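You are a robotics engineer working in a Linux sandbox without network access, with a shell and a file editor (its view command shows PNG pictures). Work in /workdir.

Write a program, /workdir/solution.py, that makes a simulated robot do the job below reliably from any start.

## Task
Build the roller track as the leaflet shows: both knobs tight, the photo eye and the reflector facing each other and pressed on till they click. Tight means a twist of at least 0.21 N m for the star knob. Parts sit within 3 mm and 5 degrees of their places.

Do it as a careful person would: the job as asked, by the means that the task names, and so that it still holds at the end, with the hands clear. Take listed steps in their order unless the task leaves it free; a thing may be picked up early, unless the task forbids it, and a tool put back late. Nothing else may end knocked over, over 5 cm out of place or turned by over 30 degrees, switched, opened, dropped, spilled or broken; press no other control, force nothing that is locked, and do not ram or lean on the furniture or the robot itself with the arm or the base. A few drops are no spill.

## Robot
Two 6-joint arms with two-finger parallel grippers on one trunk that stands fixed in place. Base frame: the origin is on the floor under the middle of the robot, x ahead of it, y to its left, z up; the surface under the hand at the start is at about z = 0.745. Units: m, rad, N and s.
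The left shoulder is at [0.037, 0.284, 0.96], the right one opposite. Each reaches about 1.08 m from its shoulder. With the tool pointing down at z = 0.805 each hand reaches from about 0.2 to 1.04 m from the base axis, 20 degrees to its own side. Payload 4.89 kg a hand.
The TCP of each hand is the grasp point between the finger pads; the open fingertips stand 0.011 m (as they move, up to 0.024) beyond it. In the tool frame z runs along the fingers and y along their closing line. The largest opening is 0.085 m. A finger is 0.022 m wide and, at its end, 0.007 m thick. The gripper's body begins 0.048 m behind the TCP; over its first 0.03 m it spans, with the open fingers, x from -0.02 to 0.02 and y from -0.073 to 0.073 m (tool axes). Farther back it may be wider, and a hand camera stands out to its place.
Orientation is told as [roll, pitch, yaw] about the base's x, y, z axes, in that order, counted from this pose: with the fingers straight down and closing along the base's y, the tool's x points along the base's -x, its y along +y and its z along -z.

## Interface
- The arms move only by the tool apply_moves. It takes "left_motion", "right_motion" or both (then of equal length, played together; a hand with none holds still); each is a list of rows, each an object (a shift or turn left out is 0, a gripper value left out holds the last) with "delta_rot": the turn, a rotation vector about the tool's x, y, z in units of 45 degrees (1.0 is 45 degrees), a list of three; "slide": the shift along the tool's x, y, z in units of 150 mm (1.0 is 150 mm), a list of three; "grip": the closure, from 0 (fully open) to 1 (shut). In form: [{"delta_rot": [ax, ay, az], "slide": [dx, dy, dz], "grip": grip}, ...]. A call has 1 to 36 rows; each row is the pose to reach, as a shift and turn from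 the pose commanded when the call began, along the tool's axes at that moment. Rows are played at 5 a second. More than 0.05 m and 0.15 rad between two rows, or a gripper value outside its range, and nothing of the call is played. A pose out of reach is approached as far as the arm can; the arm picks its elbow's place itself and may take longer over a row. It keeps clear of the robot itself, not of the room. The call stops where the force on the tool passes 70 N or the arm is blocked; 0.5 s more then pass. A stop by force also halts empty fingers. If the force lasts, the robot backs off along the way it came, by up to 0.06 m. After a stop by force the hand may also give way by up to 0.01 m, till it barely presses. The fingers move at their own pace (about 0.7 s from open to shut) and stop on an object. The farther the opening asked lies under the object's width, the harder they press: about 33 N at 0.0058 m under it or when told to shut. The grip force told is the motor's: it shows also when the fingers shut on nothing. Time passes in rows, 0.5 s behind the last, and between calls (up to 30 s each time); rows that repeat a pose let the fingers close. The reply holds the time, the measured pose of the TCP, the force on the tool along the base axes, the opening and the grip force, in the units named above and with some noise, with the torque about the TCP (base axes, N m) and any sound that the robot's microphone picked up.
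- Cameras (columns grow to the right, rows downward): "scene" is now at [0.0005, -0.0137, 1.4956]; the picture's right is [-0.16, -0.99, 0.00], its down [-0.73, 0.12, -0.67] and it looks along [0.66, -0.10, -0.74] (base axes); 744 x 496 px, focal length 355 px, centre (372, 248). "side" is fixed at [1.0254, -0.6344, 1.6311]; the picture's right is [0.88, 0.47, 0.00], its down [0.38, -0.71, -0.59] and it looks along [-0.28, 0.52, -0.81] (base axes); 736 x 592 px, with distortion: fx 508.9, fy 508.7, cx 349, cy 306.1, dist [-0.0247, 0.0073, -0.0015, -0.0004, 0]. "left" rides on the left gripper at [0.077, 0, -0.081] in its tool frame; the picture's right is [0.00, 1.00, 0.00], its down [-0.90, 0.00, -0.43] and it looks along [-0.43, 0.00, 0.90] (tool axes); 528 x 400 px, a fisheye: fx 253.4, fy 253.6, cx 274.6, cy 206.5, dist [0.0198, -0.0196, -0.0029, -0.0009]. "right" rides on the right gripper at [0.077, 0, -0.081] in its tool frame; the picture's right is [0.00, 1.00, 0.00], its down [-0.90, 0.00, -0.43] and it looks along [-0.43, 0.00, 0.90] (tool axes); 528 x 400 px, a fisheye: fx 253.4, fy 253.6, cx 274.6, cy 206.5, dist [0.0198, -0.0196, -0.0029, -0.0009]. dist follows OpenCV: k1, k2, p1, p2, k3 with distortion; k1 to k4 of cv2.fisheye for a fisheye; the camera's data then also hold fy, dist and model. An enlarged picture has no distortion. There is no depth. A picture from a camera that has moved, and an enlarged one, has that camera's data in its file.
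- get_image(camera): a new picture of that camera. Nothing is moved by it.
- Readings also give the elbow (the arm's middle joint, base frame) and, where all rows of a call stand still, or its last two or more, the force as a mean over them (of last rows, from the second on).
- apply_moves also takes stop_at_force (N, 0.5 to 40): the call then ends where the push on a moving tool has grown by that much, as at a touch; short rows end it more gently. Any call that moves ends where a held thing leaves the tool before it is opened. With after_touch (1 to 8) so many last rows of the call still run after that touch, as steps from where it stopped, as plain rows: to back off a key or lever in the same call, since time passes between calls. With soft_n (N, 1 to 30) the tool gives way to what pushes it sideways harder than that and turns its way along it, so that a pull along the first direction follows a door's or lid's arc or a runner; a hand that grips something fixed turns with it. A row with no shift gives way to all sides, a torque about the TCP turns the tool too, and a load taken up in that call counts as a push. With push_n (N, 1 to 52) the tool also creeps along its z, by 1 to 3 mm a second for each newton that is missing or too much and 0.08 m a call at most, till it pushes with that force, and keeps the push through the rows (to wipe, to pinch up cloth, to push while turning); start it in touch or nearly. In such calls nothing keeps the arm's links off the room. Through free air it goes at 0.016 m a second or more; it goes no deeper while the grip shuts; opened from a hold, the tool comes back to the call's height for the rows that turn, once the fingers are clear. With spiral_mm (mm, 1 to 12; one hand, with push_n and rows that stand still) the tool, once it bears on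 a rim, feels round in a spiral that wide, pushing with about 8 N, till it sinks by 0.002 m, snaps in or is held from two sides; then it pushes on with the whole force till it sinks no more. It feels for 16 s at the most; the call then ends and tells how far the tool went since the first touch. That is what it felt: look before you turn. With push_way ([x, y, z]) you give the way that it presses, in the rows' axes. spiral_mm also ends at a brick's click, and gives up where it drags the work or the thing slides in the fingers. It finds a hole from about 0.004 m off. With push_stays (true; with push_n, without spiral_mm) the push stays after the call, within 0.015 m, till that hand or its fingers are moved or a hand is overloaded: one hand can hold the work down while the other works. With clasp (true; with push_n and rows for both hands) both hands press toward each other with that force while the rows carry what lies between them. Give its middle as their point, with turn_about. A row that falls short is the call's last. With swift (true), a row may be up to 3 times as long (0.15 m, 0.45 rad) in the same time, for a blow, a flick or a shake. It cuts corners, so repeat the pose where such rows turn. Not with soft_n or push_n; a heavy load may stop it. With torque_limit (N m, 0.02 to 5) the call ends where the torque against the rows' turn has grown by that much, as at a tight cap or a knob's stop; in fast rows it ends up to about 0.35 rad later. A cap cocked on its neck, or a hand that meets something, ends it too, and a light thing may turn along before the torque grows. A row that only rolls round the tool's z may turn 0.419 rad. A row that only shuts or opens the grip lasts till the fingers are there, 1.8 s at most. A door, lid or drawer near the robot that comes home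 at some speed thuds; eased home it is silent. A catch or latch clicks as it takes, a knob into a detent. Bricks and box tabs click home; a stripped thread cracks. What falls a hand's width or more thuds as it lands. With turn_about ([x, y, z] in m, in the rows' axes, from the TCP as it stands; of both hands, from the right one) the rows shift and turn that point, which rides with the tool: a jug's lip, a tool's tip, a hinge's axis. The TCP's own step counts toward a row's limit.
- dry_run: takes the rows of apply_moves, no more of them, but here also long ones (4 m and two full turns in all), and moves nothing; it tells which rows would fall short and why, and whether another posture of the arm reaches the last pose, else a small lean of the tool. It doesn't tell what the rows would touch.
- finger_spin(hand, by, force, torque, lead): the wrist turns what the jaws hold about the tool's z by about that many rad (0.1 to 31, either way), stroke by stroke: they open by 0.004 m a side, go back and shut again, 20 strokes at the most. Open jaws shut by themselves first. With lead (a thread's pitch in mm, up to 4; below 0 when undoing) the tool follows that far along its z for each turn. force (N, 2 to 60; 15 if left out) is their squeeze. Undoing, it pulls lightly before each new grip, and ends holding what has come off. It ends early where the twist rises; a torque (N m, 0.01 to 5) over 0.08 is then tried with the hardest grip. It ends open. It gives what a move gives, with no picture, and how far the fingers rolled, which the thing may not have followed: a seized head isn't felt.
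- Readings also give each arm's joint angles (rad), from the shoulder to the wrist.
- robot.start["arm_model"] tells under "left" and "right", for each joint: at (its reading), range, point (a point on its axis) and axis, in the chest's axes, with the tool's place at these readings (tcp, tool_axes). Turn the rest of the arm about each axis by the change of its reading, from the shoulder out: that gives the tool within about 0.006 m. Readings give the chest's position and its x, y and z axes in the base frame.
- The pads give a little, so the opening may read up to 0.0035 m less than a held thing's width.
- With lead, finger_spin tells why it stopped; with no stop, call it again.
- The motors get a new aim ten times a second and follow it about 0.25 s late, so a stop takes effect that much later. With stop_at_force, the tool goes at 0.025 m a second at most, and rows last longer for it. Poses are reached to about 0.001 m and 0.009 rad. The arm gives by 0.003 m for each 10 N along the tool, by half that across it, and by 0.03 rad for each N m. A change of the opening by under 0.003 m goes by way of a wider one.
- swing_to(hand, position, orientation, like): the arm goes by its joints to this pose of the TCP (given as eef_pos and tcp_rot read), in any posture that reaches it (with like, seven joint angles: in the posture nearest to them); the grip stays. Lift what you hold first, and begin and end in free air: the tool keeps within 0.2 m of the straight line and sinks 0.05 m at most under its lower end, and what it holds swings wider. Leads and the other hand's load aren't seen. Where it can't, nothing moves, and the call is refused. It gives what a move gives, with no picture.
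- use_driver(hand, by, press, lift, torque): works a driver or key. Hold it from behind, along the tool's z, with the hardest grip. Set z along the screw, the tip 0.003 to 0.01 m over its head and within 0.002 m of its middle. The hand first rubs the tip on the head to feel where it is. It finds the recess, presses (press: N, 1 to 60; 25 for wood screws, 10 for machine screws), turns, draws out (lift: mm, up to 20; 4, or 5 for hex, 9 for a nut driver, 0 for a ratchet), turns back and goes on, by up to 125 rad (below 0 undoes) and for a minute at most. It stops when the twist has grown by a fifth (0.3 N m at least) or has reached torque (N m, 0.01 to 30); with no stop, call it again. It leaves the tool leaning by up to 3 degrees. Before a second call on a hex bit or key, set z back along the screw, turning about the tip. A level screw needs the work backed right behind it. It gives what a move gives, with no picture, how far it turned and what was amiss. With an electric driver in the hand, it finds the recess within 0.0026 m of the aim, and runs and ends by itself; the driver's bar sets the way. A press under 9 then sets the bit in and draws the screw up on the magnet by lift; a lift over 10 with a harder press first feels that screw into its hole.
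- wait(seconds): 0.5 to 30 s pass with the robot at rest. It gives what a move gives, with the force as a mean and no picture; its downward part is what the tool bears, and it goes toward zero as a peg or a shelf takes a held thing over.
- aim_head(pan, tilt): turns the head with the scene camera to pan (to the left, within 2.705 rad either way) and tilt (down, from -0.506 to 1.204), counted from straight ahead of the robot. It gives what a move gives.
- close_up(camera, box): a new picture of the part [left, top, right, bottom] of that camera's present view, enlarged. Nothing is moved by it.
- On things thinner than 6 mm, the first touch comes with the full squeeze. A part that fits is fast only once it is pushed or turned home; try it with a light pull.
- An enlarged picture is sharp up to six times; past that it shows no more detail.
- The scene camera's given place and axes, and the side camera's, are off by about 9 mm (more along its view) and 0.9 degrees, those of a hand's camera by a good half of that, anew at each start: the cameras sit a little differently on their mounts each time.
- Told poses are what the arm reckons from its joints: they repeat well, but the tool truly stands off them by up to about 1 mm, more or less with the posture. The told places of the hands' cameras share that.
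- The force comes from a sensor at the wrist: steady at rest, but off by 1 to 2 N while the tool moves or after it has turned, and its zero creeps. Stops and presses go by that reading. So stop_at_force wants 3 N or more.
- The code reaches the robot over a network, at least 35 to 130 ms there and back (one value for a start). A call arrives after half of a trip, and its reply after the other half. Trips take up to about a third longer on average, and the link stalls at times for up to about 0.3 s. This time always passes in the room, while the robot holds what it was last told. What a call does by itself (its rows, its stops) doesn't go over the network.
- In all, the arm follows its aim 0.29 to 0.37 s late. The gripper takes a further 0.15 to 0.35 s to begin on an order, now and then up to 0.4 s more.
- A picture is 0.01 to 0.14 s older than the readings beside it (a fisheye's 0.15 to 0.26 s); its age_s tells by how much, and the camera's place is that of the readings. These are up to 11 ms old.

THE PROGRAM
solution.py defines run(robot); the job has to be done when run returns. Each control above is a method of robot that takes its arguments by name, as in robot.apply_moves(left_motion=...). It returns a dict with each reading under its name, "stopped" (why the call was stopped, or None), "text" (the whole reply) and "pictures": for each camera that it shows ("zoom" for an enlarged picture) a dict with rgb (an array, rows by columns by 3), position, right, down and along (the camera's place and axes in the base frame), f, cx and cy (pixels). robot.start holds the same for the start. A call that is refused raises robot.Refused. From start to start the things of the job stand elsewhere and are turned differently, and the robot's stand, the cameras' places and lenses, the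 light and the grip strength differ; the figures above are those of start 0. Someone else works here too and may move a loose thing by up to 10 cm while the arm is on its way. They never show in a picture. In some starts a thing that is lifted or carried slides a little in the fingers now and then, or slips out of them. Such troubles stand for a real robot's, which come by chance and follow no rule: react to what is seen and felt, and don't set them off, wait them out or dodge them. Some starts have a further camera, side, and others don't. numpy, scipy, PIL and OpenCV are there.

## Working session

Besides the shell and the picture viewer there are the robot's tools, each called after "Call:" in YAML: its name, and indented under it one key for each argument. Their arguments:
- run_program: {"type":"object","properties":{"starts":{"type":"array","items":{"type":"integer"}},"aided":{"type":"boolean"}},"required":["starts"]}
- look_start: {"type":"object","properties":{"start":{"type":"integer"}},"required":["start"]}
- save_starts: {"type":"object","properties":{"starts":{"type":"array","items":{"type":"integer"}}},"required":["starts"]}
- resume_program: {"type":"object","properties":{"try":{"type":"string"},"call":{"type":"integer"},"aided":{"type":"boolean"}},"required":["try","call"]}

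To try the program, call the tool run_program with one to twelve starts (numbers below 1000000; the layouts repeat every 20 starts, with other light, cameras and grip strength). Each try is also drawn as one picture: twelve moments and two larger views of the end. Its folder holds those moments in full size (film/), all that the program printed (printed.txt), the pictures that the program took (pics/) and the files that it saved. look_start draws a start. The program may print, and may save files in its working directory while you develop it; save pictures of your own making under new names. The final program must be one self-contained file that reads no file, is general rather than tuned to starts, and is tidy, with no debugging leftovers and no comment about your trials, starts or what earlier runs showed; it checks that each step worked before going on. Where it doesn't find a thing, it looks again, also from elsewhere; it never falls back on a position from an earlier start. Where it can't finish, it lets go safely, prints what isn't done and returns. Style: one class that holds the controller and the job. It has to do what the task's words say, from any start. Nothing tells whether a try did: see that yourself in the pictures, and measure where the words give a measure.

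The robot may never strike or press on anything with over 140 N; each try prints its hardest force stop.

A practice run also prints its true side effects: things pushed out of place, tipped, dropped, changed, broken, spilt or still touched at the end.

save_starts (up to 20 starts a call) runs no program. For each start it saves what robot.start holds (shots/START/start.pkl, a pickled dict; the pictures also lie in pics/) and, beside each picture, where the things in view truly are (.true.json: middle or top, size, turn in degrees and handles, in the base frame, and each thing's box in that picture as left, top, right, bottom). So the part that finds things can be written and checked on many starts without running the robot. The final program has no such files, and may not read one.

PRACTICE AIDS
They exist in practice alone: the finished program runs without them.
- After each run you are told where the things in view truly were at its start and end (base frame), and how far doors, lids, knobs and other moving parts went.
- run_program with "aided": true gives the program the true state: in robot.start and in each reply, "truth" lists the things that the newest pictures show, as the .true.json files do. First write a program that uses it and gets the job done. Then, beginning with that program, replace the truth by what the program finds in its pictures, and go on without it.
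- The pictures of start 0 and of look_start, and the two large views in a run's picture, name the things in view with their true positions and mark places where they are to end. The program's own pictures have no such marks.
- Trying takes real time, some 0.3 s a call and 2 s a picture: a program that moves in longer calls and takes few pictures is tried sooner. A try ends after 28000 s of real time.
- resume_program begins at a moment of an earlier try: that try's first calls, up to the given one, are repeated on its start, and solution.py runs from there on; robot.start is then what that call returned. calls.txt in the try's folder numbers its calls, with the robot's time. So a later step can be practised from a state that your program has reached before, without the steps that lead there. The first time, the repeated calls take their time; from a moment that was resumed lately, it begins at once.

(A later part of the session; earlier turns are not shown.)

View /workdir/runs/030_start145/film.png

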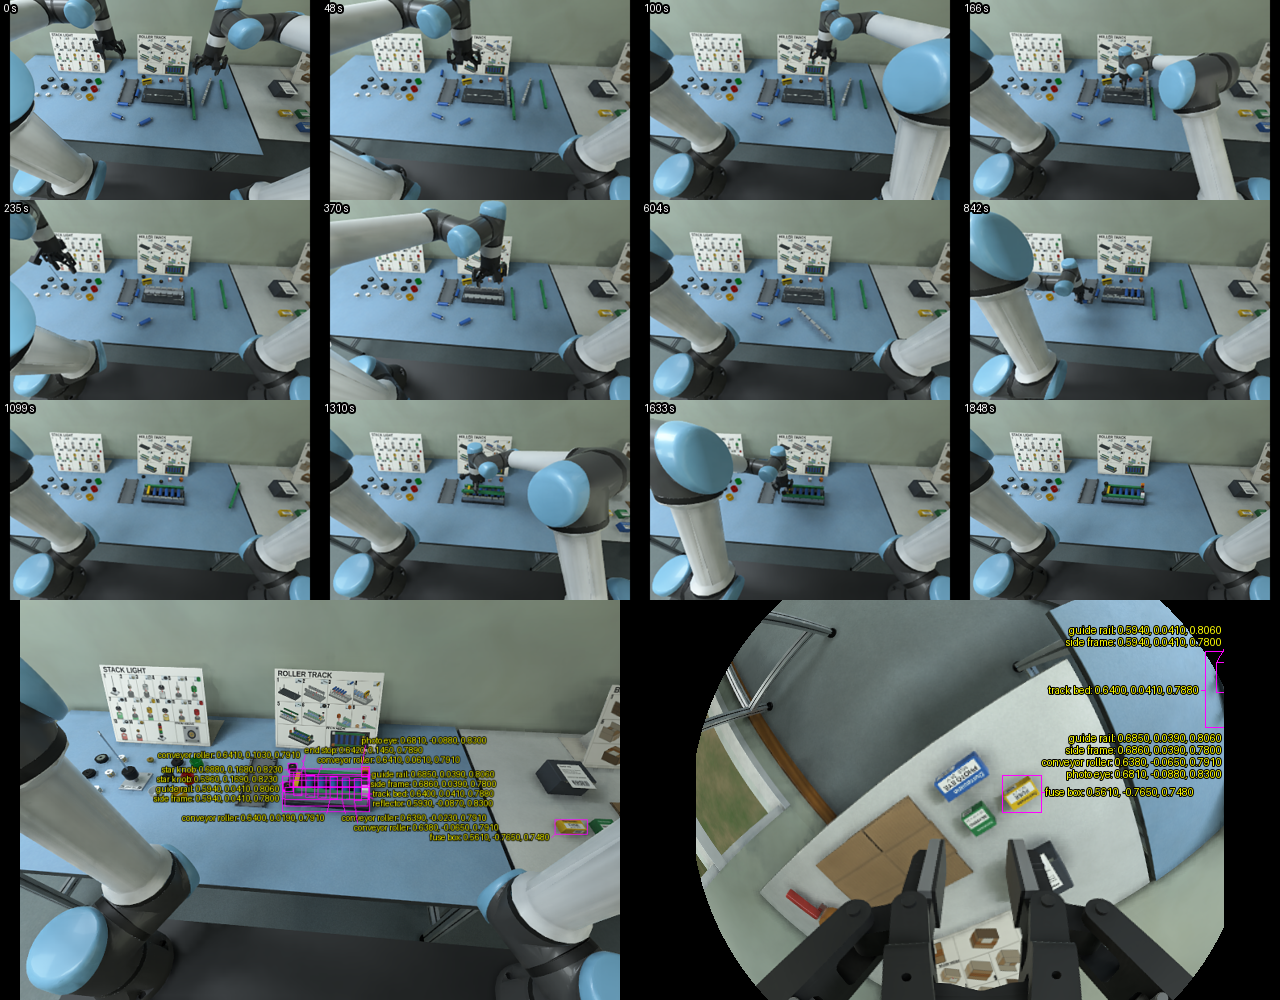

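Call:
run_program:
  starts: [147,148,149,150,151,152,153]

```text
start 147: the program ran to its end; ended at 1859 s after 487 calls; force stops 0; side effects: none; picture: runs/031_start147/film.png
truly, at the start (base frame, m): track bed middle [0.457, -0.025, 0.788], turned -159.0 degrees; side frame middle [0.67, -0.189, 0.762], turned -2.0 degrees; guide rail middle [0.605, -0.282, 0.754], turned 5.0 degrees; side frame middle [0.576, -0.234, 0.762], turned -1.0 degrees; guide rail middle [0.62, -0.39, 0.754], turned 160.0 degrees; conveyor roller middle [0.559, 0.131, 0.757], turned -101.0 degrees; conveyor roller middle [0.307, 0.291, 0.757], turned -162.0 degrees; conveyor roller middle [0.586, 0.236, 0.761], turned 106.0 degrees; conveyor roller middle [0.644, 0.37, 0.757], turned 81.0 degrees; conveyor roller middle [0.739, 0.257, 0.763], turned 0.0 degrees; end stop middle [0.702, 0.09, 0.771], turned 84.0 degrees; star knob middle [0.674, -0.086, 0.753], turned -107.0 degrees; star knob middle [0.787, -0.058, 0.753], turned 83.0 degrees; photo eye middle [0.806, 0.293, 0.76], turned -90.0 degrees; reflector middle [0.679, 0.155, 0.76], turned -1.0 degrees; green lens middle [0.701, 0.515, 0.761], turned -90.0 degrees
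truly, at the end (base frame, m): track bed middle [0.456, -0.025, 0.788], turned -159.0 degrees; side frame middle [0.472, -0.069, 0.78], turned 21.0 degrees; guide rail middle [0.44, 0.017, 0.806], turned 21.0 degrees; side frame middle [0.44, 0.018, 0.78], turned 21.0 degrees; guide rail middle [0.472, -0.068, 0.806], turned -159.0 degrees; conveyor roller middle [0.397, -0.049, 0.791], turned 21.0 degrees; conveyor roller middle [0.476, -0.018, 0.791], turned -159.0 degrees; conveyor roller middle [0.437, -0.034, 0.791], turned 21.0 degrees; conveyor roller middle [0.554, 0.011, 0.791], turned -159.0 degrees; conveyor roller middle [0.515, -0.003, 0.791], turned -159.0 degrees; end stop middle [0.358, -0.064, 0.789], turned -159.0 degrees; star knob middle [0.353, -0.114, 0.823], turned 59.0 degrees; star knob middle [0.32, -0.028, 0.823], turned -8.0 degrees; photo eye middle [0.56, 0.061, 0.83], turned -160.0 degrees; reflector middle [0.592, -0.021, 0.83], turned -160.0 degrees; fuse box middle [0.511, -0.815, 0.748], turned -88.0 degrees
frame: it slipped out of the fingers
roller: it slipped out of the fingers
roller: it slipped out of the fingers
knob: it slipped out of the fingers

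start 148: the program ran to its end; ended at 1028 s after 257 calls; force stops 0; side effects: none; picture: runs/031_start148/film.png
truly, at the start (base frame, m): track bed middle [0.558, -0.026, 0.788], turned -89.0 degrees; side frame middle [0.594, -0.24, 0.762], turned 4.0 degrees; guide rail middle [0.656, -0.354, 0.754], turned -1.0 degrees; side frame middle [0.643, -0.291, 0.762], turned 4.0 degrees; guide rail middle [0.553, -0.472, 0.754], turned 154.0 degrees; conveyor roller middle [0.364, 0.191, 0.757], turned 59.0 degrees; conveyor roller middle [0.534, 0.208, 0.763], turned 0.0 degrees; conveyor roller middle [0.471, 0.38, 0.757], turned 152.0 degrees; conveyor roller middle [0.638, 0.208, 0.763], turned 0.0 degrees; conveyor roller middle [0.721, -0.028, 0.757], turned -171.0 degrees; end stop middle [0.395, -0.084, 0.771], turned 159.0 degrees; star knob middle [0.67, 0.014, 0.753], turned 21.0 degrees; star knob middle [0.733, -0.182, 0.753], turned -87.0 degrees; photo eye middle [0.691, 0.092, 0.76], turned -136.0 degrees; reflector middle [0.745, 0.138, 0.76], turned -22.0 degrees; roller cradle middle [0.586, 0.208, 0.755], turned -90.0 degrees
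truly, at the end (base frame, m): track bed middle [0.558, -0.026, 0.788], turned -89.0 degrees; side frame middle [0.512, -0.027, 0.78], turned 91.0 degrees; guide rail middle [0.512, -0.027, 0.806], turned 91.0 degrees; side frame middle [0.604, -0.025, 0.78], turned 91.0 degrees; guide rail middle [0.604, -0.025, 0.806], turned -89.0 degrees; conveyor roller middle [0.557, -0.005, 0.791], turned -89.0 degrees; conveyor roller middle [0.56, -0.089, 0.791], turned -89.0 degrees; conveyor roller middle [0.557, 0.037, 0.791], turned 91.0 degrees; conveyor roller middle [0.559, -0.046, 0.791], turned -89.0 degrees; conveyor roller middle [0.557, 0.079, 0.791], turned 91.0 degrees; end stop middle [0.56, -0.131, 0.789], turned 91.0 degrees; star knob middle [0.606, -0.153, 0.823], turned -101.0 degrees; star knob middle [0.514, -0.155, 0.823], turned 153.0 degrees; photo eye middle [0.512, 0.101, 0.83], turned -89.0 degrees; reflector middle [0.6, 0.103, 0.83], turned -88.0 degrees; fuse box middle [0.461, -0.865, 0.748], turned -88.0 degrees

start 149: the program ran to its end; ended at 1877 s after 458 calls; force stops 0; side effects: none; picture: runs/031_start149/film.png
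truly, at the start (base frame, m): track bed middle [0.464, -0.042, 0.788], turned 49.0 degrees; side frame middle [0.643, -0.244, 0.762], turned 177.0 degrees; guide rail middle [0.632, -0.356, 0.754], turned 0.0 degrees; side frame middle [0.608, -0.296, 0.762], turned -1.0 degrees; guide rail middle [0.635, -0.433, 0.754], turned 164.0 degrees; conveyor roller middle [0.406, 0.192, 0.757], turned 176.0 degrees; conveyor roller middle [0.584, 0.208, 0.763], turned 0.0 degrees; conveyor roller middle [0.832, 0.257, 0.757], turned -64.0 degrees; conveyor roller middle [0.85, 0.304, 0.757], turned -45.0 degrees; conveyor roller middle [0.687, 0.212, 0.761], turned -82.0 degrees; end stop middle [0.773, 0.062, 0.771], turned -177.0 degrees; star knob middle [0.705, 0.094, 0.753], turned 54.0 degrees; star knob middle [0.677, -0.116, 0.753], turned 34.0 degrees; photo eye middle [0.66, 0.335, 0.76], turned 67.0 degrees; reflector middle [0.661, -0.02, 0.76], turned 62.0 degrees; roller cradle middle [0.636, 0.208, 0.755], turned -90.0 degrees
truly, at the end (base frame, m): track bed middle [0.464, -0.042, 0.788], turned 49.0 degrees; side frame middle [0.429, -0.011, 0.78], turned 49.0 degrees; guide rail middle [0.43, -0.012, 0.806], turned -131.0 degrees; side frame middle [0.499, -0.071, 0.78], turned -131.0 degrees; guide rail middle [0.499, -0.071, 0.806], turned 49.0 degrees; conveyor roller middle [0.396, -0.121, 0.791], turned -131.0 degrees; conveyor roller middle [0.423, -0.089, 0.791], turned 49.0 degrees; conveyor roller middle [0.506, 0.007, 0.791], turned 49.0 degrees; conveyor roller middle [0.477, -0.025, 0.791], turned 49.0 degrees; conveyor roller middle [0.451, -0.057, 0.791], turned 50.0 degrees; end stop middle [0.532, 0.039, 0.789], turned -130.0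 degrees; star knob middle [0.512, 0.085, 0.823], turned 70.0 degrees; star knob middle [0.582, 0.026, 0.823], turned -71.0 degrees; photo eye middle [0.414, -0.167, 0.83], turned 49.0 degrees; reflector middle [0.347, -0.11, 0.83], turned 49.0 degrees; fuse box middle [0.511, -0.865, 0.748], turned -88.0 degrees
frame: it slipped out of the fingers
frame: the frame is not between the fingers
rail: it slipped out of the fingers

start 150: the program ran to its end; ended at 1086 s after 280 calls; force stops 0; side effects: none; picture: runs/031_start150/film.png
truly, at the start (base frame, m): track bed middle [0.411, -0.104, 0.788], turned -7.0 degrees; side frame middle [0.6, -0.231, 0.762], turned 3.0 degrees; guide rail middle [0.497, -0.366, 0.754], turned -2.0 degrees; side frame middle [0.584, -0.299, 0.762], turned -178.0 degrees; guide rail middle [0.64, -0.441, 0.754], turned 15.0 degrees; conveyor roller middle [0.495, 0.078, 0.757], turned -120.0 degrees; conveyor roller middle [0.534, 0.208, 0.763], turned 0.0 degrees; conveyor roller middle [0.371, 0.221, 0.757], turned 6.0 degrees; conveyor roller middle [0.64, 0.231, 0.761], turned -102.0 degrees; conveyor roller middle [0.631, 0.339, 0.757], turned -42.0 degrees; end stop middle [0.744, 0.152, 0.771], turned -5.0 degrees; star knob middle [0.667, -0.012, 0.753], turned 61.0 degrees; star knob middle [0.679, -0.157, 0.753], turned -136.0 degrees; photo eye middle [0.33, 0.065, 0.76], turned 175.0 degrees; reflector middle [0.594, 0.03, 0.76], turned 54.0 degrees; roller cradle middle [0.586, 0.208, 0.755], turned -90.0 degrees
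truly, at the end (base frame, m): track bed middle [0.411, -0.105, 0.788], turned -7.0 degrees; side frame middle [0.417, -0.06, 0.78], turned 173.0 degrees; guide rail middle [0.406, -0.151, 0.806], turned 173.0 degrees; side frame middle [0.406, -0.151, 0.78], turned -7.0 degrees; guide rail middle [0.417, -0.06, 0.806], turned -7.0 degrees; conveyor roller middle [0.308, -0.093, 0.791], turned 173.0 degrees; conveyor roller middle [0.432, -0.108, 0.791], turned -7.0 degrees; conveyor roller middle [0.349, -0.098, 0.791], turned -7.0 degrees; conveyor roller middle [0.474, -0.113, 0.791], turned -7.0 degrees; conveyor roller middle [0.391, -0.104, 0.791], turned -7.0 degrees; end stop middle [0.516, -0.118, 0.789], turned -6.0 degrees; star knob middle [0.543, -0.074, 0.823], turned 26.0 degrees; star knob middle [0.532, -0.166, 0.823], turned -175.0 degrees; photo eye middle [0.278, -0.133, 0.83], turned -7.0 degrees; reflector middle [0.289, -0.045, 0.83], turned -7.0 degrees; fuse box middle [0.461, -0.865, 0.748], turned -88.0 degrees

start 151: the program ran to its end; ended at 1404 s after 360 calls; force stops 0; side effects: none; picture: runs/031_start151/film.png
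truly, at the start (base frame, m): track bed middle [0.536, -0.085, 0.788], turned -90.0 degrees; side frame middle [0.574, -0.295, 0.762], turned -5.0 degrees; guide rail middle [0.505, -0.387, 0.754], turned 0.0 degrees; side frame middle [0.601, -0.337, 0.762], turned 0.0 degrees; guide rail middle [0.622, -0.456, 0.754], turned 177.0 degrees; conveyor roller middle [0.322, 0.021, 0.757], turned -125.0 degrees; conveyor roller middle [0.456, 0.059, 0.757], turned 157.0 degrees; conveyor roller middle [0.599, 0.202, 0.763], turned -5.0 degrees; conveyor roller middle [0.651, 0.197, 0.763], turned -5.0 degrees; conveyor roller middle [0.734, 0.196, 0.76], turned 122.0 degrees; end stop middle [0.688, -0.042, 0.771], turned 72.0 degrees; star knob middle [0.388, -0.078, 0.753], turned 160.0 degrees; star knob middle [0.668, 0.059, 0.753], turned -123.0 degrees; photo eye middle [0.729, 0.033, 0.76], turned 97.0 degrees; reflector middle [0.665, -0.142, 0.76], turned -50.0 degrees; roller cradle middle [0.599, 0.202, 0.755], turned -95.0 degrees
truly, at the end (base frame, m): track bed middle [0.536, -0.085, 0.788], turned -90.0 degrees; side frame middle [0.489, -0.085, 0.78], turned 90.0 degrees; guide rail middle [0.489, -0.085, 0.806], turned 90.0 degrees; side frame middle [0.582, -0.084, 0.78], turned 90.0 degrees; guide rail middle [0.581, -0.084, 0.806], turned -90.0 degrees; conveyor roller middle [0.536, 0.021, 0.791], turned 90.0 degrees; conveyor roller middle [0.536, -0.148, 0.791], turned 90.0 degrees; conveyor roller middle [0.536, -0.021, 0.791], turned -90.0 degrees; conveyor roller middle [0.535, -0.063, 0.791], turned -90.0 degrees; conveyor roller middle [0.535, -0.106, 0.791], turned 90.0 degrees; end stop middle [0.536, -0.19, 0.789], turned -90.0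 degrees; star knob middle [0.582, -0.213, 0.823], turned 135.0 degrees; star knob middle [0.49, -0.213, 0.823], turned 104.0 degrees; photo eye middle [0.492, 0.043, 0.83], turned -90.0 degrees; reflector middle [0.58, 0.043, 0.83], turned -90.0 degrees; fuse box middle [0.461, -0.915, 0.748], turned -88.0 degrees
knob: the knob is not between the fingers
knob: it slipped out of the fingers

start 152: the program ran to its end; ended at 1412 s after 357 calls; force stops 0; side effects: none; picture: runs/031_start152/film.png
truly, at the start (base frame, m): track bed middle [0.431, 0.064, 0.788], turned -175.0 degrees; side frame middle [0.583, -0.064, 0.762], turned 5.0 degrees; guide rail middle [0.673, -0.307, 0.754], turned 161.0 degrees; side frame middle [0.579, -0.135, 0.762], turned -177.0 degrees; guide rail middle [0.752, -0.197, 0.754], turned -5.0 degrees; conveyor roller middle [0.614, 0.486, 0.757], turned 96.0 degrees; conveyor roller middle [0.327, 0.508, 0.757], turned 92.0 degrees; conveyor roller middle [0.522, 0.226, 0.757], turned -174.0 degrees; conveyor roller middle [0.286, 0.313, 0.757], turned -82.0 degrees; conveyor roller middle [0.69, 0.358, 0.763], turned 0.0 degrees; end stop middle [0.705, 0.116, 0.771], turned -16.0 degrees; star knob middle [0.65, 0.249, 0.753], turned -31.0 degrees; star knob middle [0.618, 0.011, 0.753], turned -90.0 degrees; photo eye middle [0.737, 0.446, 0.76], turned -23.0 degrees; reflector middle [0.64, 0.086, 0.76], turned 141.0 degrees; roller cradle middle [0.586, 0.358, 0.755], turned -90.0 degrees
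truly, at the end (base frame, m): track bed middle [0.431, 0.065, 0.788], turned -175.0 degrees; side frame middle [0.427, 0.111, 0.78], turned -175.0 degrees; guide rail middle [0.435, 0.019, 0.806], turned 5.0 degrees; side frame middle [0.435, 0.018, 0.78], turned 5.0 degrees; guide rail middle [0.427, 0.111, 0.806], turned 5.0 degrees; conveyor roller middle [0.536, 0.074, 0.791], turned 5.0 degrees; conveyor roller middle [0.411, 0.062, 0.791], turned 5.0 degrees; conveyor roller middle [0.494, 0.07, 0.791], turned 5.0 degrees; conveyor roller middle [0.369, 0.058, 0.791], turned 5.0 degrees; conveyor roller middle [0.452, 0.066, 0.791], turned -175.0 degrees; end stop middle [0.327, 0.056, 0.789], turned -175.0 degrees; star knob middle [0.299, 0.099, 0.823], turned -26.0 degrees; star knob middle [0.307, 0.007, 0.823], turned -12.0 degrees; photo eye middle [0.554, 0.12, 0.83], turned -175.0 degrees; reflector middle [0.562, 0.032, 0.83], turned -175.0 degrees; white lens middle [0.486, 0.7, 0.761], turned -90.0 degrees
frame: it slipped out of the fingers
roller: it slipped out of the fingers

start 153: the program ran to its end; ended at 1513 s after 385 calls; force stops 0; side effects: none; picture: runs/031_start153/film.png
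truly, at the start (base frame, m): track bed middle [0.703, 0.052, 0.788], turned -91.0 degrees; side frame middle [0.634, -0.14, 0.762], turned -175.0 degrees; guide rail middle [0.756, -0.235, 0.754], turned 2.0 degrees; side frame middle [0.767, -0.193, 0.762], turned 2.0 degrees; guide rail middle [0.782, -0.319, 0.754], turned -15.0 degrees; conveyor roller middle [0.485, 0.341, 0.757], turned -131.0 degrees; conveyor roller middle [0.666, 0.399, 0.76], turned 163.0 degrees; conveyor roller middle [0.508, 0.293, 0.757], turned -97.0 degrees; conveyor roller middle [0.788, 0.308, 0.763], turned 0.0 degrees; conveyor roller middle [0.873, 0.131, 0.757], turned -4.0 degrees; end stop middle [0.81, 0.042, 0.771], turned -4.0 degrees; star knob middle [0.549, 0.145, 0.753], turned 97.0 degrees; star knob middle [0.849, -0.055, 0.753], turned -95.0 degrees; photo eye middle [0.547, 0.093, 0.76], turned -171.0 degrees; reflector middle [0.799, 0.46, 0.76], turned -44.0 degrees; roller cradle middle [0.736, 0.308, 0.755], turned -90.0 degrees
truly, at the end (base frame, m): track bed middle [0.703, 0.052, 0.788], turned -91.0 degrees; side frame middle [0.657, 0.053, 0.78], turned -91.0 degrees; guide rail middle [0.657, 0.053, 0.806], turned 89.0 degrees; side frame middle [0.749, 0.052, 0.78], turned 89.0 degrees; guide rail middle [0.749, 0.051, 0.806], turned 89.0 degrees; conveyor roller middle [0.704, 0.074, 0.791], turned 89.0 degrees; conveyor roller middle [0.705, 0.116, 0.791], turned -91.0 degrees; conveyor roller middle [0.703, 0.032, 0.791], turned 89.0 degrees; conveyor roller middle [0.702, -0.011, 0.791], turned -91.0 degrees; conveyor roller middle [0.705, 0.158, 0.791], turned -91.0 degrees; end stop middle [0.701, -0.053, 0.789], turned 89.0 degrees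; star knob middle [0.747, -0.077, 0.823], turned 33.0 degrees; star knob middle [0.655, -0.075, 0.823], turned -176.0 degrees; photo eye middle [0.662, 0.181, 0.83], turned -90.0 degrees; reflector middle [0.75, 0.179, 0.83], turned -91.0 degrees
roller: it slipped out of the fingers
stop: it slipped out of the fingers
```

```bash
cd /workdir && cmp solution.py runs/031_start153/solution.py && echo same && cat > /tmp/endchk.py <<'EOF'
import numpy as np
# bed; frame, rail, frame, rail; 5 rollers; stop; 2 knobs; eye; reflector  (x, y, z in mm, turn)
D = {
140:"609 -53 788 -80;654 -45 780 100;655 -46 806 99;564 -61 780 100;564 -61 806 100;592 51 791 -81;612 -73 791 -80;605 -32 791 -80;619 -115 791 -80;599 9 791 100;626 -157 789 -80;585 -187 823 0;676 -171 823 0;545 66 830 -81;632 81 830 -81",
141:"494 -108 788 9;486 -63 780 9;502 -154 806 -171;501 -154 780 9;486 -64 806 -171;390 -125 791 10;556 -99 791 9;431 -118 791 10;473 -112 791 10;514 -105 791 10;597 -92 789 -171;628 -133 823 0;613 -42 823 0;375 -172 830 9;361 -85 830 9",
142:"430 35 788 7;436 -11 780 -173;435 -11 806 7;425 80 780 -174;425 81 806 7;326 22 791 -173;492 42 791 -173;409 32 791 7;367 27 791 -173;451 37 791 7;534 47 789 -173;552 95 823 0;562 4 823 0;308 -24 830 7;297 64 830 6",
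143:"520 -6 788 -89;474 -6 780 91;565 -5 806 -89;566 -5 780 91;474 -6 806 -89;519 100 791 90;520 16 791 -89;521 -68 791 -89;520 -26 791 -90;519 58 791 91;521 -110 789 -90;567 -133 823 0;475 -135 823 0;474 121 830 -89;562 123 830 -89",
144:"607 -40 788 -92;653 -42 780 88;561 -39 806 88;561 -39 780 88;653 -42 806 88;607 -19 791 -92;610 65 791 88;609 23 791 88;606 -61 791 -92;604 -103 791 -92;603 -146 789 88;649 -169 823 0;557 -166 823 0;568 90 830 -93;656 87 830 -92",
145:"640 41 788 89;594 41 780 -91;685 39 806 89;686 39 780 89;594 41 806 89;641 61 791 89;639 -23 791 -91;638 -65 791 -91;640 19 791 -91;641 103 791 89;642 145 789 89;596 169 823 0;688 168 823 0;681 -88 830 89;593 -87 830 89",
146:"535 61 788 81;581 54 780 -99;580 54 806 -99;490 69 780 -99;489 69 806 81;525 -1 791 -99;532 40 791 81;519 -43 791 81;539 82 791 81;546 123 791 -99;552 165 789 81;601 180 823 0;510 195 823 0;558 -72 830 81;471 -58 830 81",
147:"456 -25 788 -159;472 -69 780 21;440 17 806 21;440 18 780 21;472 -68 806 -159;397 -49 791 21;476 -18 791 -159;437 -34 791 21;554 11 791 -159;515 -3 791 -159;358 -64 789 -159;353 -114 823 0;320 -28 823 0;560 61 830 -160;592 -21 830 -160",
148:"558 -26 788 -89;512 -27 780 91;512 -27 806 91;604 -25 780 91;604 -25 806 -89;557 -5 791 -89;560 -89 791 -89;557 37 791 91;559 -46 791 -89;557 79 791 91;560 -131 789 91;606 -153 823 0;514 -155 823 0;512 101 830 -89;600 103 830 -88",
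149:"464 -42 788 49;429 -11 780 49;430 -12 806 -131;499 -71 780 -131;499 -71 806 49;396 -121 791 -131;423 -89 791 49;506 7 791 49;477 -25 791 49;451 -57 791 50;532 39 789 -130;512 85 823 0;582 26 823 0;414 -167 830 49;347 -110 830 49",
150:"411 -105 788 -7;417 -60 780 173;406 -151 806 173;406 -151 780 -7;417 -60 806 -7;308 -93 791 173;432 -108 791 -7;349 -98 791 -7;474 -113 791 -7;391 -104 791 -7;516 -118 789 -6;543 -74 823 0;532 -166 823 0;278 -133 830 -7;289 -45 830 -7",
151:"536 -85 788 -90;489 -85 780 90;489 -85 806 90;582 -84 780 90;581 -84 806 -90;536 21 791 90;536 -148 791 90;536 -21 791 -90;535 -63 791 -90;535 -106 791 90;536 -190 789 -90;582 -213 823 0;490 -213 823 0;492 43 830 -90;580 43 830 -90",
152:"431 65 788 -175;427 111 780 -175;435 19 806 5;435 18 780 5;427 111 806 5;536 74 791 5;411 62 791 5;494 70 791 5;369 58 791 5;452 66 791 -175;327 56 789 -175;299 99 823 0;307 7 823 0;554 120 830 -175;562 32 830 -175",
153:"703 52 788 -91;657 53 780 -91;657 53 806 89;749 52 780 89;749 51 806 89;704 74 791 89;705 116 791 -91;703 32 791 89;702 -11 791 -91;705 158 791 -91;701 -53 789 89;747 -77 823 0;655 -75 823 0;662 181 830 -90;750 179 830 -91",
}
kinds = "frame rail frame rail roller roller roller roller roller stop knob knob eye reflector".split()
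places = dict(frame=[(0,-46,780),(0,46,780)], rail=[(0,-46,806),(0,46,806)], roller=[(x,0,791) for x in (-105,-63,-21,21,63)],
              stop=[(105,0,789)], knob=[(128,-46,823),(128,46,823)], eye=[(-128,-43.5,830)], reflector=[(-128,44.5,830)])
for s, t in D.items():
    r = np.array([row.split() for row in t.split(";")], float); bed = r[0]
    best = None
    for d in np.linspace(-0.5, 0.5, 11):          # the bed's turn is told in whole degrees
        a = np.radians(bed[3] + d); R = np.array([[np.cos(a), -np.sin(a)], [np.sin(a), np.cos(a)]])
        used, errs, angs = set(), [], []
        for k, p in zip(kinds, r[1:]):
            q = np.r_[(p[:2] - bed[:2]) @ R, p[2]]
            e = np.linalg.norm(np.array(places[k]) - q, axis=1); used.add((k, e.argmin())); errs.append(e.min())
            m = 360 if k in ("eye", "reflector") else 180
            angs.append(0 if k == "knob" else abs((p[3] - bed[3] + m / 2) % m - m / 2))
        if best is None or np.sum(np.square(errs)) < best[0]: best = (np.sum(np.square(errs)), max(errs), max(angs), len(used))
    print(s, "places filled", best[3], "worst mm %.1f" % best[1], "worst deg %.0f" % best[2])
EOF
python3 /tmp/endchk.py; cat runs/03[01]_start1*/printed.txt | sed 's/^[a-z]*: //; s/the [a-z]* is not/part is not/' | sort | uniq -c; grep -l slipped runs/03[01]_start1*/printed.txt | wc -l; ls runs/031_start147/pics | tail -4
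```

```text
same
140 places filled 14 worst mm 0.9 worst deg 1
141 places filled 14 worst mm 1.5 worst deg 1
142 places filled 14 worst mm 0.9 worst deg 1
143 places filled 14 worst mm 1.1 worst deg 1
144 places filled 14 worst mm 1.2 worst deg 1
145 places filled 14 worst mm 1.6 worst deg 0
146 places filled 14 worst mm 0.9 worst deg 0
147 places filled 14 worst mm 1.6 worst deg 1
148 places filled 14 worst mm 1.2 worst deg 1
149 places filled 14 worst mm 1.5 worst deg 1
150 places filled 14 worst mm 1.7 worst deg 1
151 places filled 14 worst mm 1.4 worst deg 0
152 places filled 14 worst mm 1.5 worst deg 0
153 places filled 14 worst mm 1.3 worst deg 1
     15 it slipped out of the fingers
      4 part is not between the fingers
      1 the fingers met something
7
531_zoom.json
531_zoom.png
540_zoom.json
540_zoom.png
```

View /workdir/runs/031_start147/film.png

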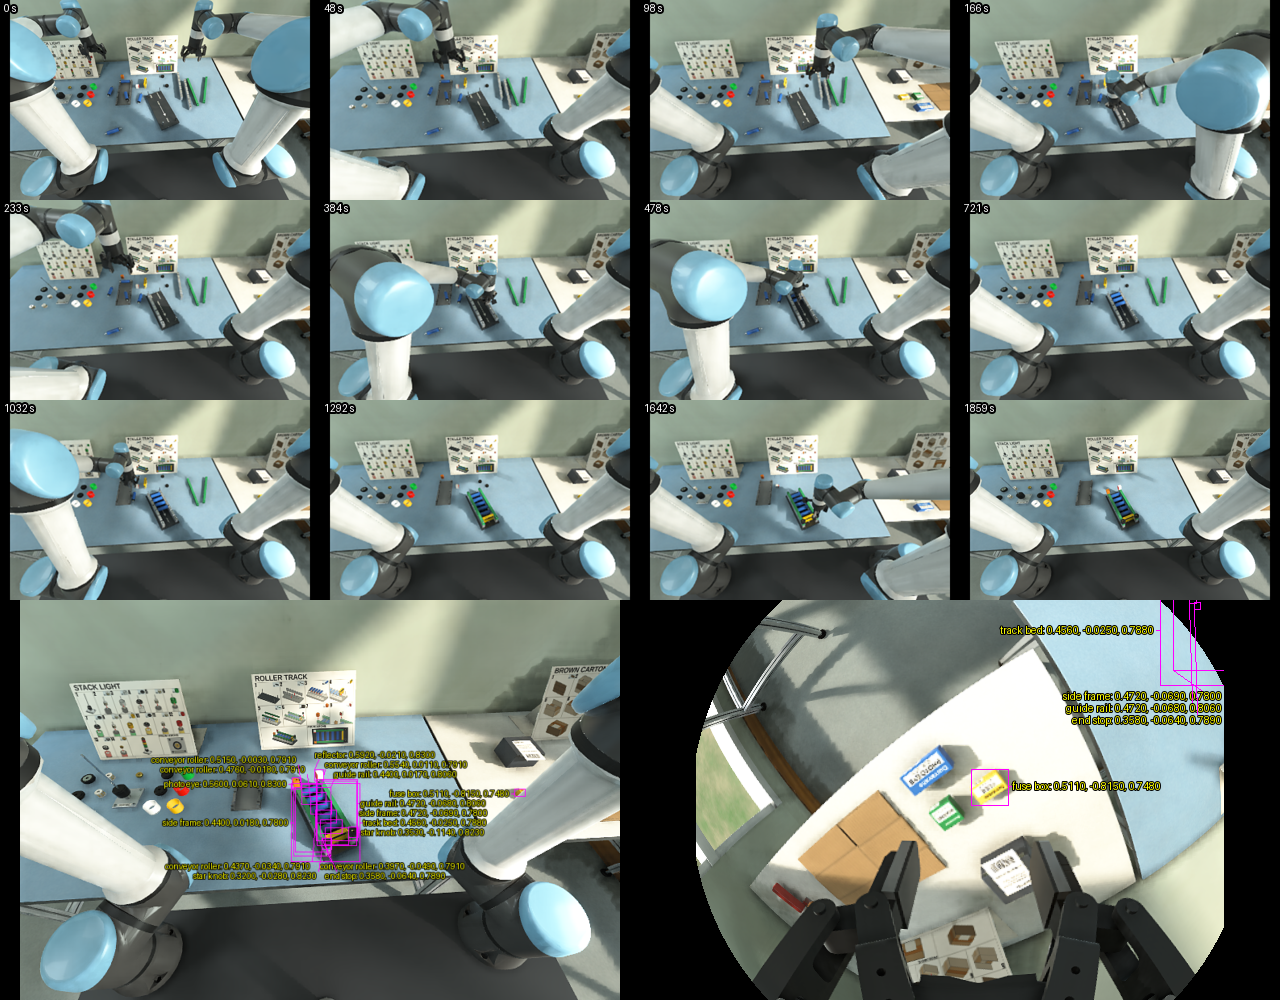

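Call:
run_program:
  starts: [154,155,156,157,158,159]

```text
start 154: the program ran to its end; ended at 1098 s after 272 calls; force stops 0; side effects: none; picture: runs/032_start154/film.png
truly, at the start (base frame, m): track bed middle [0.558, 0.112, 0.788], turned -95.0 degrees; side frame middle [0.615, -0.13, 0.762], turned 5.0 degrees; guide rail middle [0.601, -0.189, 0.754], turned 0.0 degrees; side frame middle [0.571, -0.353, 0.762], turned 180.0 degrees; guide rail middle [0.595, -0.234, 0.754], turned -179.0 degrees; conveyor roller middle [0.364, 0.315, 0.757], turned 8.0 degrees; conveyor roller middle [0.547, 0.351, 0.763], turned 0.0 degrees; conveyor roller middle [0.599, 0.351, 0.763], turned 0.0 degrees; conveyor roller middle [0.651, 0.351, 0.763], turned 0.0 degrees; conveyor roller middle [0.592, 0.431, 0.757], turned -118.0 degrees; end stop middle [0.736, 0.134, 0.771], turned 8.0 degrees; star knob middle [0.681, 0.077, 0.753], turned -8.0 degrees; star knob middle [0.701, -0.007, 0.753], turned 170.0 degrees; photo eye middle [0.835, 0.38, 0.76], turned -38.0 degrees; reflector middle [0.398, 0.099, 0.76], turned -92.0 degrees; roller cradle middle [0.599, 0.351, 0.755], turned -90.0 degrees
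truly, at the end (base frame, m): track bed middle [0.558, 0.112, 0.788], turned -95.0 degrees; side frame middle [0.512, 0.117, 0.78], turned 85.0 degrees; guide rail middle [0.604, 0.109, 0.806], turned -95.0 degrees; side frame middle [0.603, 0.109, 0.78], turned -95.0 degrees; guide rail middle [0.512, 0.116, 0.806], turned -95.0 degrees; conveyor roller middle [0.567, 0.218, 0.791], turned -95.0 degrees; conveyor roller middle [0.557, 0.092, 0.791], turned -95.0 degrees; conveyor roller middle [0.563, 0.176, 0.791], turned -95.0 degrees; conveyor roller middle [0.559, 0.134, 0.791], turned -95.0 degrees; conveyor roller middle [0.553, 0.05, 0.791], turned 85.0 degrees; end stop middle [0.549, 0.009, 0.789], turned -95.0 degrees; star knob middle [0.593, -0.019, 0.823], turned 78.0 degrees; star knob middle [0.501, -0.011, 0.823], turned 39.0 degrees; photo eye middle [0.525, 0.243, 0.83], turned -94.0 degrees; reflector middle [0.612, 0.236, 0.83], turned -94.0 degrees; bearing box middle [0.461, -0.82, 0.75], turned -88.0 degrees

start 155: the program ran to its end; ended at 1175 s after 311 calls; force stops 0; side effects: none; picture: runs/032_start155/film.png
truly, at the start (base frame, m): track bed middle [0.511, -0.031, 0.788], turned -86.0 degrees; side frame middle [0.641, -0.514, 0.762], turned -163.0 degrees; guide rail middle [0.63, -0.295, 0.754], turned 10.0 degrees; side frame middle [0.585, -0.228, 0.762], turned 2.0 degrees; guide rail middle [0.54, -0.413, 0.754], turned 0.0 degrees; conveyor roller middle [0.468, 0.26, 0.763], turned -12.0 degrees; conveyor roller middle [0.519, 0.249, 0.763], turned -12.0 degrees; conveyor roller middle [0.361, 0.288, 0.757], turned -7.0 degrees; conveyor roller middle [0.62, 0.227, 0.763], turned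 -12.0 degrees; conveyor roller middle [0.671, 0.216, 0.763], turned -12.0 degrees; end stop middle [0.676, 0.007, 0.771], turned 73.0 degrees; star knob middle [0.635, -0.066, 0.753], turned -18.0 degrees; star knob middle [0.685, 0.074, 0.753], turned -83.0 degrees; photo eye middle [0.369, -0.001, 0.76], turned 106.0 degrees; reflector middle [0.746, 0.277, 0.76], turned 68.0 degrees; roller cradle middle [0.57, 0.238, 0.755], turned -102.0 degrees
truly, at the end (base frame, m): track bed middle [0.511, -0.03, 0.788], turned -86.0 degrees; side frame middle [0.465, -0.033, 0.78], turned 94.0 degrees; guide rail middle [0.465, -0.033, 0.806], turned 94.0 degrees; side frame middle [0.557, -0.027, 0.78], turned 94.0 degrees; guide rail middle [0.557, -0.028, 0.806], turned -86.0 degrees; conveyor roller middle [0.513, -0.051, 0.791], turned -86.0 degrees; conveyor roller middle [0.515, -0.093, 0.791], turned -86.0 degrees; conveyor roller middle [0.505, 0.075, 0.791], turned -86.0 degrees; conveyor roller middle [0.508, 0.033, 0.791], turned -86.0 degrees; conveyor roller middle [0.51, -0.009, 0.791], turned -86.0 degrees; end stop middle [0.517, -0.134, 0.789], turned -86.0 degrees; star knob middle [0.565, -0.155, 0.823], turned -159.0 degrees; star knob middle [0.474, -0.161, 0.823], turned 9.0 degrees; photo eye middle [0.459, 0.094, 0.83], turned -86.0 degrees; reflector middle [0.547, 0.1, 0.83], turned -87.0 degrees; fuse box middle [0.461, -0.865, 0.748], turned -88.0 degrees

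start 156: the program ran to its end; ended at 1542 s after 378 calls; force stops 0; side effects: none; picture: runs/032_start156/film.png
truly, at the start (base frame, m): track bed middle [0.49, -0.038, 0.788], turned -92.0 degrees; side frame middle [0.642, -0.237, 0.762], turned -1.0 degrees; guide rail middle [0.715, -0.515, 0.754], turned -168.0 degrees; side frame middle [0.661, -0.333, 0.762], turned -177.0 degrees; guide rail middle [0.56, -0.434, 0.754], turned -7.0 degrees; conveyor roller middle [0.446, 0.207, 0.757], turned -170.0 degrees; conveyor roller middle [0.545, 0.217, 0.763], turned 176.0 degrees; conveyor roller middle [0.714, -0.081, 0.757], turned 136.0 degrees; conveyor roller middle [0.684, 0.21, 0.763], turned -2.0 degrees; conveyor roller middle [0.849, 0.255, 0.757], turned 150.0 degrees; end stop middle [0.783, -0.054, 0.771], turned -25.0 degrees; star knob middle [0.723, -0.171, 0.753], turned -173.0 degrees; star knob middle [0.621, -0.186, 0.753], turned 75.0 degrees; photo eye middle [0.762, 0.081, 0.76], turned -27.0 degrees; reflector middle [0.711, 0.074, 0.76], turned -149.0 degrees; roller cradle middle [0.632, 0.212, 0.755], turned -92.0 degrees
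truly, at the end (base frame, m): track bed middle [0.489, -0.038, 0.788], turned -92.0 degrees; side frame middle [0.535, -0.04, 0.78], turned -92.0 degrees; guide rail middle [0.443, -0.037, 0.806], turned -92.0 degrees; side frame middle [0.442, -0.036, 0.78], turned -92.0 degrees; guide rail middle [0.535, -0.04, 0.806], turned 88.0 degrees; conveyor roller middle [0.492, 0.025, 0.791], turned 87.0 degrees; conveyor roller middle [0.488, -0.058, 0.791], turned 88.0 degrees; conveyor roller middle [0.489, -0.016, 0.791], turned 88.0 degrees; conveyor roller middle [0.487, -0.101, 0.791], turned -92.0 degrees; conveyor roller middle [0.492, 0.067, 0.791], turned 88.0 degrees; end stop middle [0.484, -0.143, 0.789], turned -92.0 degrees; star knob middle [0.438, -0.164, 0.823], turned 65.0 degrees; star knob middle [0.53, -0.168, 0.823], turned 160.0 degrees; photo eye middle [0.45, 0.092, 0.83], turned -93.0 degrees; reflector middle [0.538, 0.088, 0.83], turned -92.0 degrees; fuse box middle [0.511, -0.865, 0.748], turned -88.0 degrees
frame: it slipped out of the fingers
frame: it slipped out of the fingers
eye: the eye is not between the fingers

start 157: the program ran to its end; ended at 1854 s after 479 calls; force stops 0; side effects: none; picture: runs/032_start157/film.png
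truly, at the start (base frame, m): track bed middle [0.411, -0.11, 0.788], turned -174.0 degrees; side frame middle [0.519, -0.263, 0.762], turned 4.0 degrees; guide rail middle [0.6, -0.364, 0.754], turned -178.0 degrees; side frame middle [0.684, -0.319, 0.762], turned 0.0 degrees; guide rail middle [0.508, -0.545, 0.754], turned 137.0 degrees; conveyor roller middle [0.414, 0.031, 0.757], turned 70.0 degrees; conveyor roller middle [0.419, 0.176, 0.757], turned -45.0 degrees; conveyor roller middle [0.697, 0.284, 0.757], turned 28.0 degrees; conveyor roller middle [0.319, 0.122, 0.757], turned -110.0 degrees; conveyor roller middle [0.652, 0.158, 0.761], turned -60.0 degrees; end stop middle [0.578, 0.054, 0.771], turned 70.0 degrees; star knob middle [0.708, -0.182, 0.753], turned 56.0 degrees; star knob middle [0.628, -0.155, 0.753], turned -52.0 degrees; photo eye middle [0.726, 0.038, 0.76], turned 109.0 degrees; reflector middle [0.723, -0.09, 0.76], turned -17.0 degrees; roller cradle middle [0.586, 0.158, 0.755], turned -90.0 degrees
truly, at the end (base frame, m): track bed middle [0.411, -0.11, 0.788], turned -174.0 degrees; side frame middle [0.408, -0.065, 0.78], turned 6.0 degrees; guide rail middle [0.416, -0.156, 0.806], turned -174.0 degrees; side frame middle [0.417, -0.156, 0.78], turned 6.0 degrees; guide rail middle [0.407, -0.064, 0.806], turned -174.0 degrees; conveyor roller middle [0.475, -0.104, 0.791], turned -174.0 degrees; conveyor roller middle [0.434, -0.108, 0.791], turned -174.0 degrees; conveyor roller middle [0.391, -0.113, 0.791], turned 6.0 degrees; conveyor roller middle [0.517, -0.1, 0.791], turned 6.0 degrees; conveyor roller middle [0.349, -0.117, 0.791], turned 6.0 degrees; end stop middle [0.308, -0.122, 0.789], turned -174.0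 degrees; star knob middle [0.289, -0.169, 0.823], turned 68.0 degrees; star knob middle [0.279, -0.077, 0.823], turned -73.0 degrees; photo eye middle [0.534, -0.054, 0.83], turned -174.0 degrees; reflector middle [0.543, -0.141, 0.83], turned -174.0 degrees; fuse box middle [0.461, -0.915, 0.748], turned -88.0 degrees
frame: it slipped out of the fingers
roller: it slipped out of the fingers
roller: it slipped out of the fingers
rail: the fingers met something
knob: it slipped out of the fingers

start 158: the program ran to its end; ended at 1405 s after 360 calls; force stops 0; side effects: none; picture: runs/032_start158/film.png
truly, at the start (base frame, m): track bed middle [0.655, -0.031, 0.788], turned -90.0 degrees; side frame middle [0.706, -0.227, 0.762], turned 4.0 degrees; guide rail middle [0.685, -0.35, 0.754], turned 1.0 degrees; side frame middle [0.736, -0.296, 0.762], turned -4.0 degrees; guide rail middle [0.732, -0.421, 0.754], turned 176.0 degrees; conveyor roller middle [0.536, 0.276, 0.757], turned -85.0 degrees; conveyor roller middle [0.373, -0.043, 0.757], turned -160.0 degrees; conveyor roller middle [0.686, 0.208, 0.763], turned 0.0 degrees; conveyor roller middle [0.922, 0.26, 0.757], turned -19.0 degrees; conveyor roller middle [0.817, 0.13, 0.757], turned -45.0 degrees; end stop middle [0.81, 0.036, 0.771], turned 105.0 degrees; star knob middle [0.797, -0.061, 0.753], turned 164.0 degrees; star knob middle [0.772, -0.153, 0.753], turned 44.0 degrees; photo eye middle [0.845, -0.132, 0.76], turned -46.0 degrees; reflector middle [0.708, 0.306, 0.76], turned -69.0 degrees; roller cradle middle [0.686, 0.208, 0.755], turned -90.0 degrees
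truly, at the end (base frame, m): track bed middle [0.654, -0.031, 0.788], turned -91.0 degrees; side frame middle [0.7, -0.031, 0.78], turned 90.0 degrees; guide rail middle [0.607, -0.03, 0.806], turned 90.0 degrees; side frame middle [0.608, -0.03, 0.78], turned 90.0 degrees; guide rail middle [0.7, -0.031, 0.806], turned -91.0 degrees; conveyor roller middle [0.654, -0.009, 0.791], turned -90.0 degrees; conveyor roller middle [0.654, 0.032, 0.791], turned 90.0 degrees; conveyor roller middle [0.653, -0.051, 0.791], turned -91.0 degrees; conveyor roller middle [0.655, 0.075, 0.791], turned -90.0 degrees; conveyor roller middle [0.654, -0.094, 0.791], turned -90.0 degrees; end stop middle [0.653, -0.136, 0.789], turned 90.0 degrees; star knob middle [0.699, -0.159, 0.823], turned 39.0 degrees; star knob middle [0.607, -0.158, 0.823], turned -82.0 degrees; photo eye middle [0.612, 0.098, 0.83], turned -90.0 degrees; reflector middle [0.7, 0.097, 0.83], turned -90.0 degrees; fuse box middle [0.561, -0.865, 0.748], turned -88.0 degrees
roller: it slipped out of the fingers
rail: the fingers met something

start 159: the program ran to its end; ended at 1231 s after 316 calls; force stops 0; side effects: none; picture: runs/032_start159/film.png
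truly, at the start (base frame, m): track bed middle [0.543, 0.008, 0.788], turned -91.0 degrees; side frame middle [0.553, -0.187, 0.762], turned -179.0 degrees; guide rail middle [0.695, -0.279, 0.754], turned -176.0 degrees; side frame middle [0.601, -0.237, 0.762], turned 0.0 degrees; guide rail middle [0.434, -0.397, 0.754], turned 45.0 degrees; conveyor roller middle [0.342, 0.24, 0.757], turned -126.0 degrees; conveyor roller middle [0.534, 0.258, 0.763], turned 0.0 degrees; conveyor roller middle [0.687, 0.082, 0.757], turned -65.0 degrees; conveyor roller middle [0.638, 0.258, 0.763], turned 0.0 degrees; conveyor roller middle [0.784, 0.333, 0.757], turned -37.0 degrees; end stop middle [0.695, -0.024, 0.771], turned -70.0 degrees; star knob middle [0.731, 0.134, 0.753], turned 22.0 degrees; star knob middle [0.685, -0.114, 0.753], turned -178.0 degrees; photo eye middle [0.735, -0.152, 0.76], turned -173.0 degrees; reflector middle [0.445, 0.106, 0.76], turned 88.0 degrees; roller cradle middle [0.586, 0.258, 0.755], turned -90.0 degrees
truly, at the end (base frame, m): track bed middle [0.543, 0.008, 0.788], turned -91.0 degrees; side frame middle [0.497, 0.009, 0.78], turned -91.0 degrees; guide rail middle [0.589, 0.007, 0.806], turned -91.0 degrees; side frame middle [0.588, 0.008, 0.78], turned 89.0 degrees; guide rail middle [0.497, 0.009, 0.806], turned -91.0 degrees; conveyor roller middle [0.544, 0.03, 0.791], turned 90.0 degrees; conveyor roller middle [0.542, -0.055, 0.791], turned -91.0 degrees; conveyor roller middle [0.544, 0.113, 0.791], turned -91.0 degrees; conveyor roller middle [0.543, -0.012, 0.791], turned -90.0 degrees; conveyor roller middle [0.543, 0.072, 0.791], turned -90.0 degrees; end stop middle [0.541, -0.096, 0.789], turned -91.0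 degrees; star knob middle [0.496, -0.119, 0.823], turned -101.0 degrees; star knob middle [0.588, -0.12, 0.823], turned 74.0 degrees; photo eye middle [0.501, 0.137, 0.83], turned -91.0 degrees; reflector middle [0.589, 0.136, 0.83], turned -91.0 degrees; fuse box middle [0.461, -0.815, 0.748], turned -88.0 degrees
knob: the knob is not between the fingers
```

```bash
cd /workdir && cmp solution.py runs/032_start159/solution.py && echo same && python3 - <<'EOF'
s = open('/tmp/endchk.py').read()
new = '''D = {
154:"558 112 788 -95;512 117 780 85;604 109 806 -95;603 109 780 -95;512 116 806 -95;567 218 791 -95;557 92 791 -95;563 176 791 -95;559 134 791 -95;553 50 791 85;549 9 789 -95;593 -19 823 0;501 -11 823 0;525 243 830 -94;612 236 830 -94",
155:"511 -30 788 -86;465 -33 780 94;465 -33 806 94;557 -27 780 94;557 -28 806 -86;513 -51 791 -86;515 -93 791 -86;505 75 791 -86;508 33 791 -86;510 -9 791 -86;517 -134 789 -86;565 -155 823 0;474 -161 823 0;459 94 830 -86;547 100 830 -87",
156:"489 -38 788 -92;535 -40 780 -92;443 -37 806 -92;442 -36 780 -92;535 -40 806 88;492 25 791 87;488 -58 791 88;489 -16 791 88;487 -101 791 -92;492 67 791 88;484 -143 789 -92;438 -164 823 0;530 -168 823 0;450 92 830 -93;538 88 830 -92",
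157:"411 -110 788 -174;408 -65 780 6;416 -156 806 -174;417 -156 780 6;407 -64 806 -174;475 -104 791 -174;434 -108 791 -174;391 -113 791 6;517 -100 791 6;349 -117 791 6;308 -122 789 -174;289 -169 823 0;279 -77 823 0;534 -54 830 -174;543 -141 830 -174",
158:"654 -31 788 -91;700 -31 780 90;607 -30 806 90;608 -30 780 90;700 -31 806 -91;654 -9 791 -90;654 32 791 90;653 -51 791 -91;655 75 791 -90;654 -94 791 -90;653 -136 789 90;699 -159 823 0;607 -158 823 0;612 98 830 -90;700 97 830 -90",
159:"543 8 788 -91;497 9 780 -91;589 7 806 -91;588 8 780 89;497 9 806 -91;544 30 791 90;542 -55 791 -91;544 113 791 -91;543 -12 791 -90;543 72 791 -90;541 -96 789 -91;496 -119 823 0;588 -120 823 0;501 137 830 -91;589 136 830 -91",
}
'''
exec(s[:s.index('D = {')] + new + s[s.index('kinds ='):])
EOF
cat runs/03[012]_start1*/printed.txt | sed 's/^[a-z]*: //; s/the [a-z]* is not/part is not/' | sort | uniq -c; grep -l slipped runs/03[012]_start1*/printed.txt | wc -l; ls runs/032_start157/pics/*.png | tail -1; cp $(ls runs/032_start157/pics/*zoom.png | tail -1) /tmp/last157.png
```

```text
same
154 places filled 14 worst mm 1.7 worst deg 1
155 places filled 14 worst mm 1.2 worst deg 1
156 places filled 14 worst mm 1.3 worst deg 1
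157 places filled 14 worst mm 2.1 worst deg 0
158 places filled 14 worst mm 1.3 worst deg 1
159 places filled 14 worst mm 1.3 worst deg 1
     22 it slipped out of the fingers
      6 part is not between the fingers
      3 the fingers met something
10
runs/032_start157/pics/533_zoom.png
```

View /tmp/last157.png

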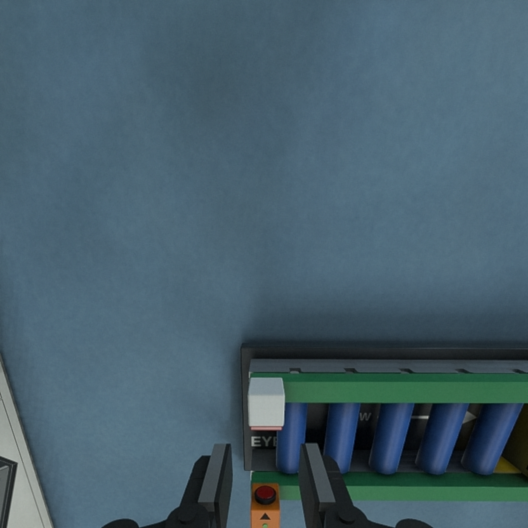

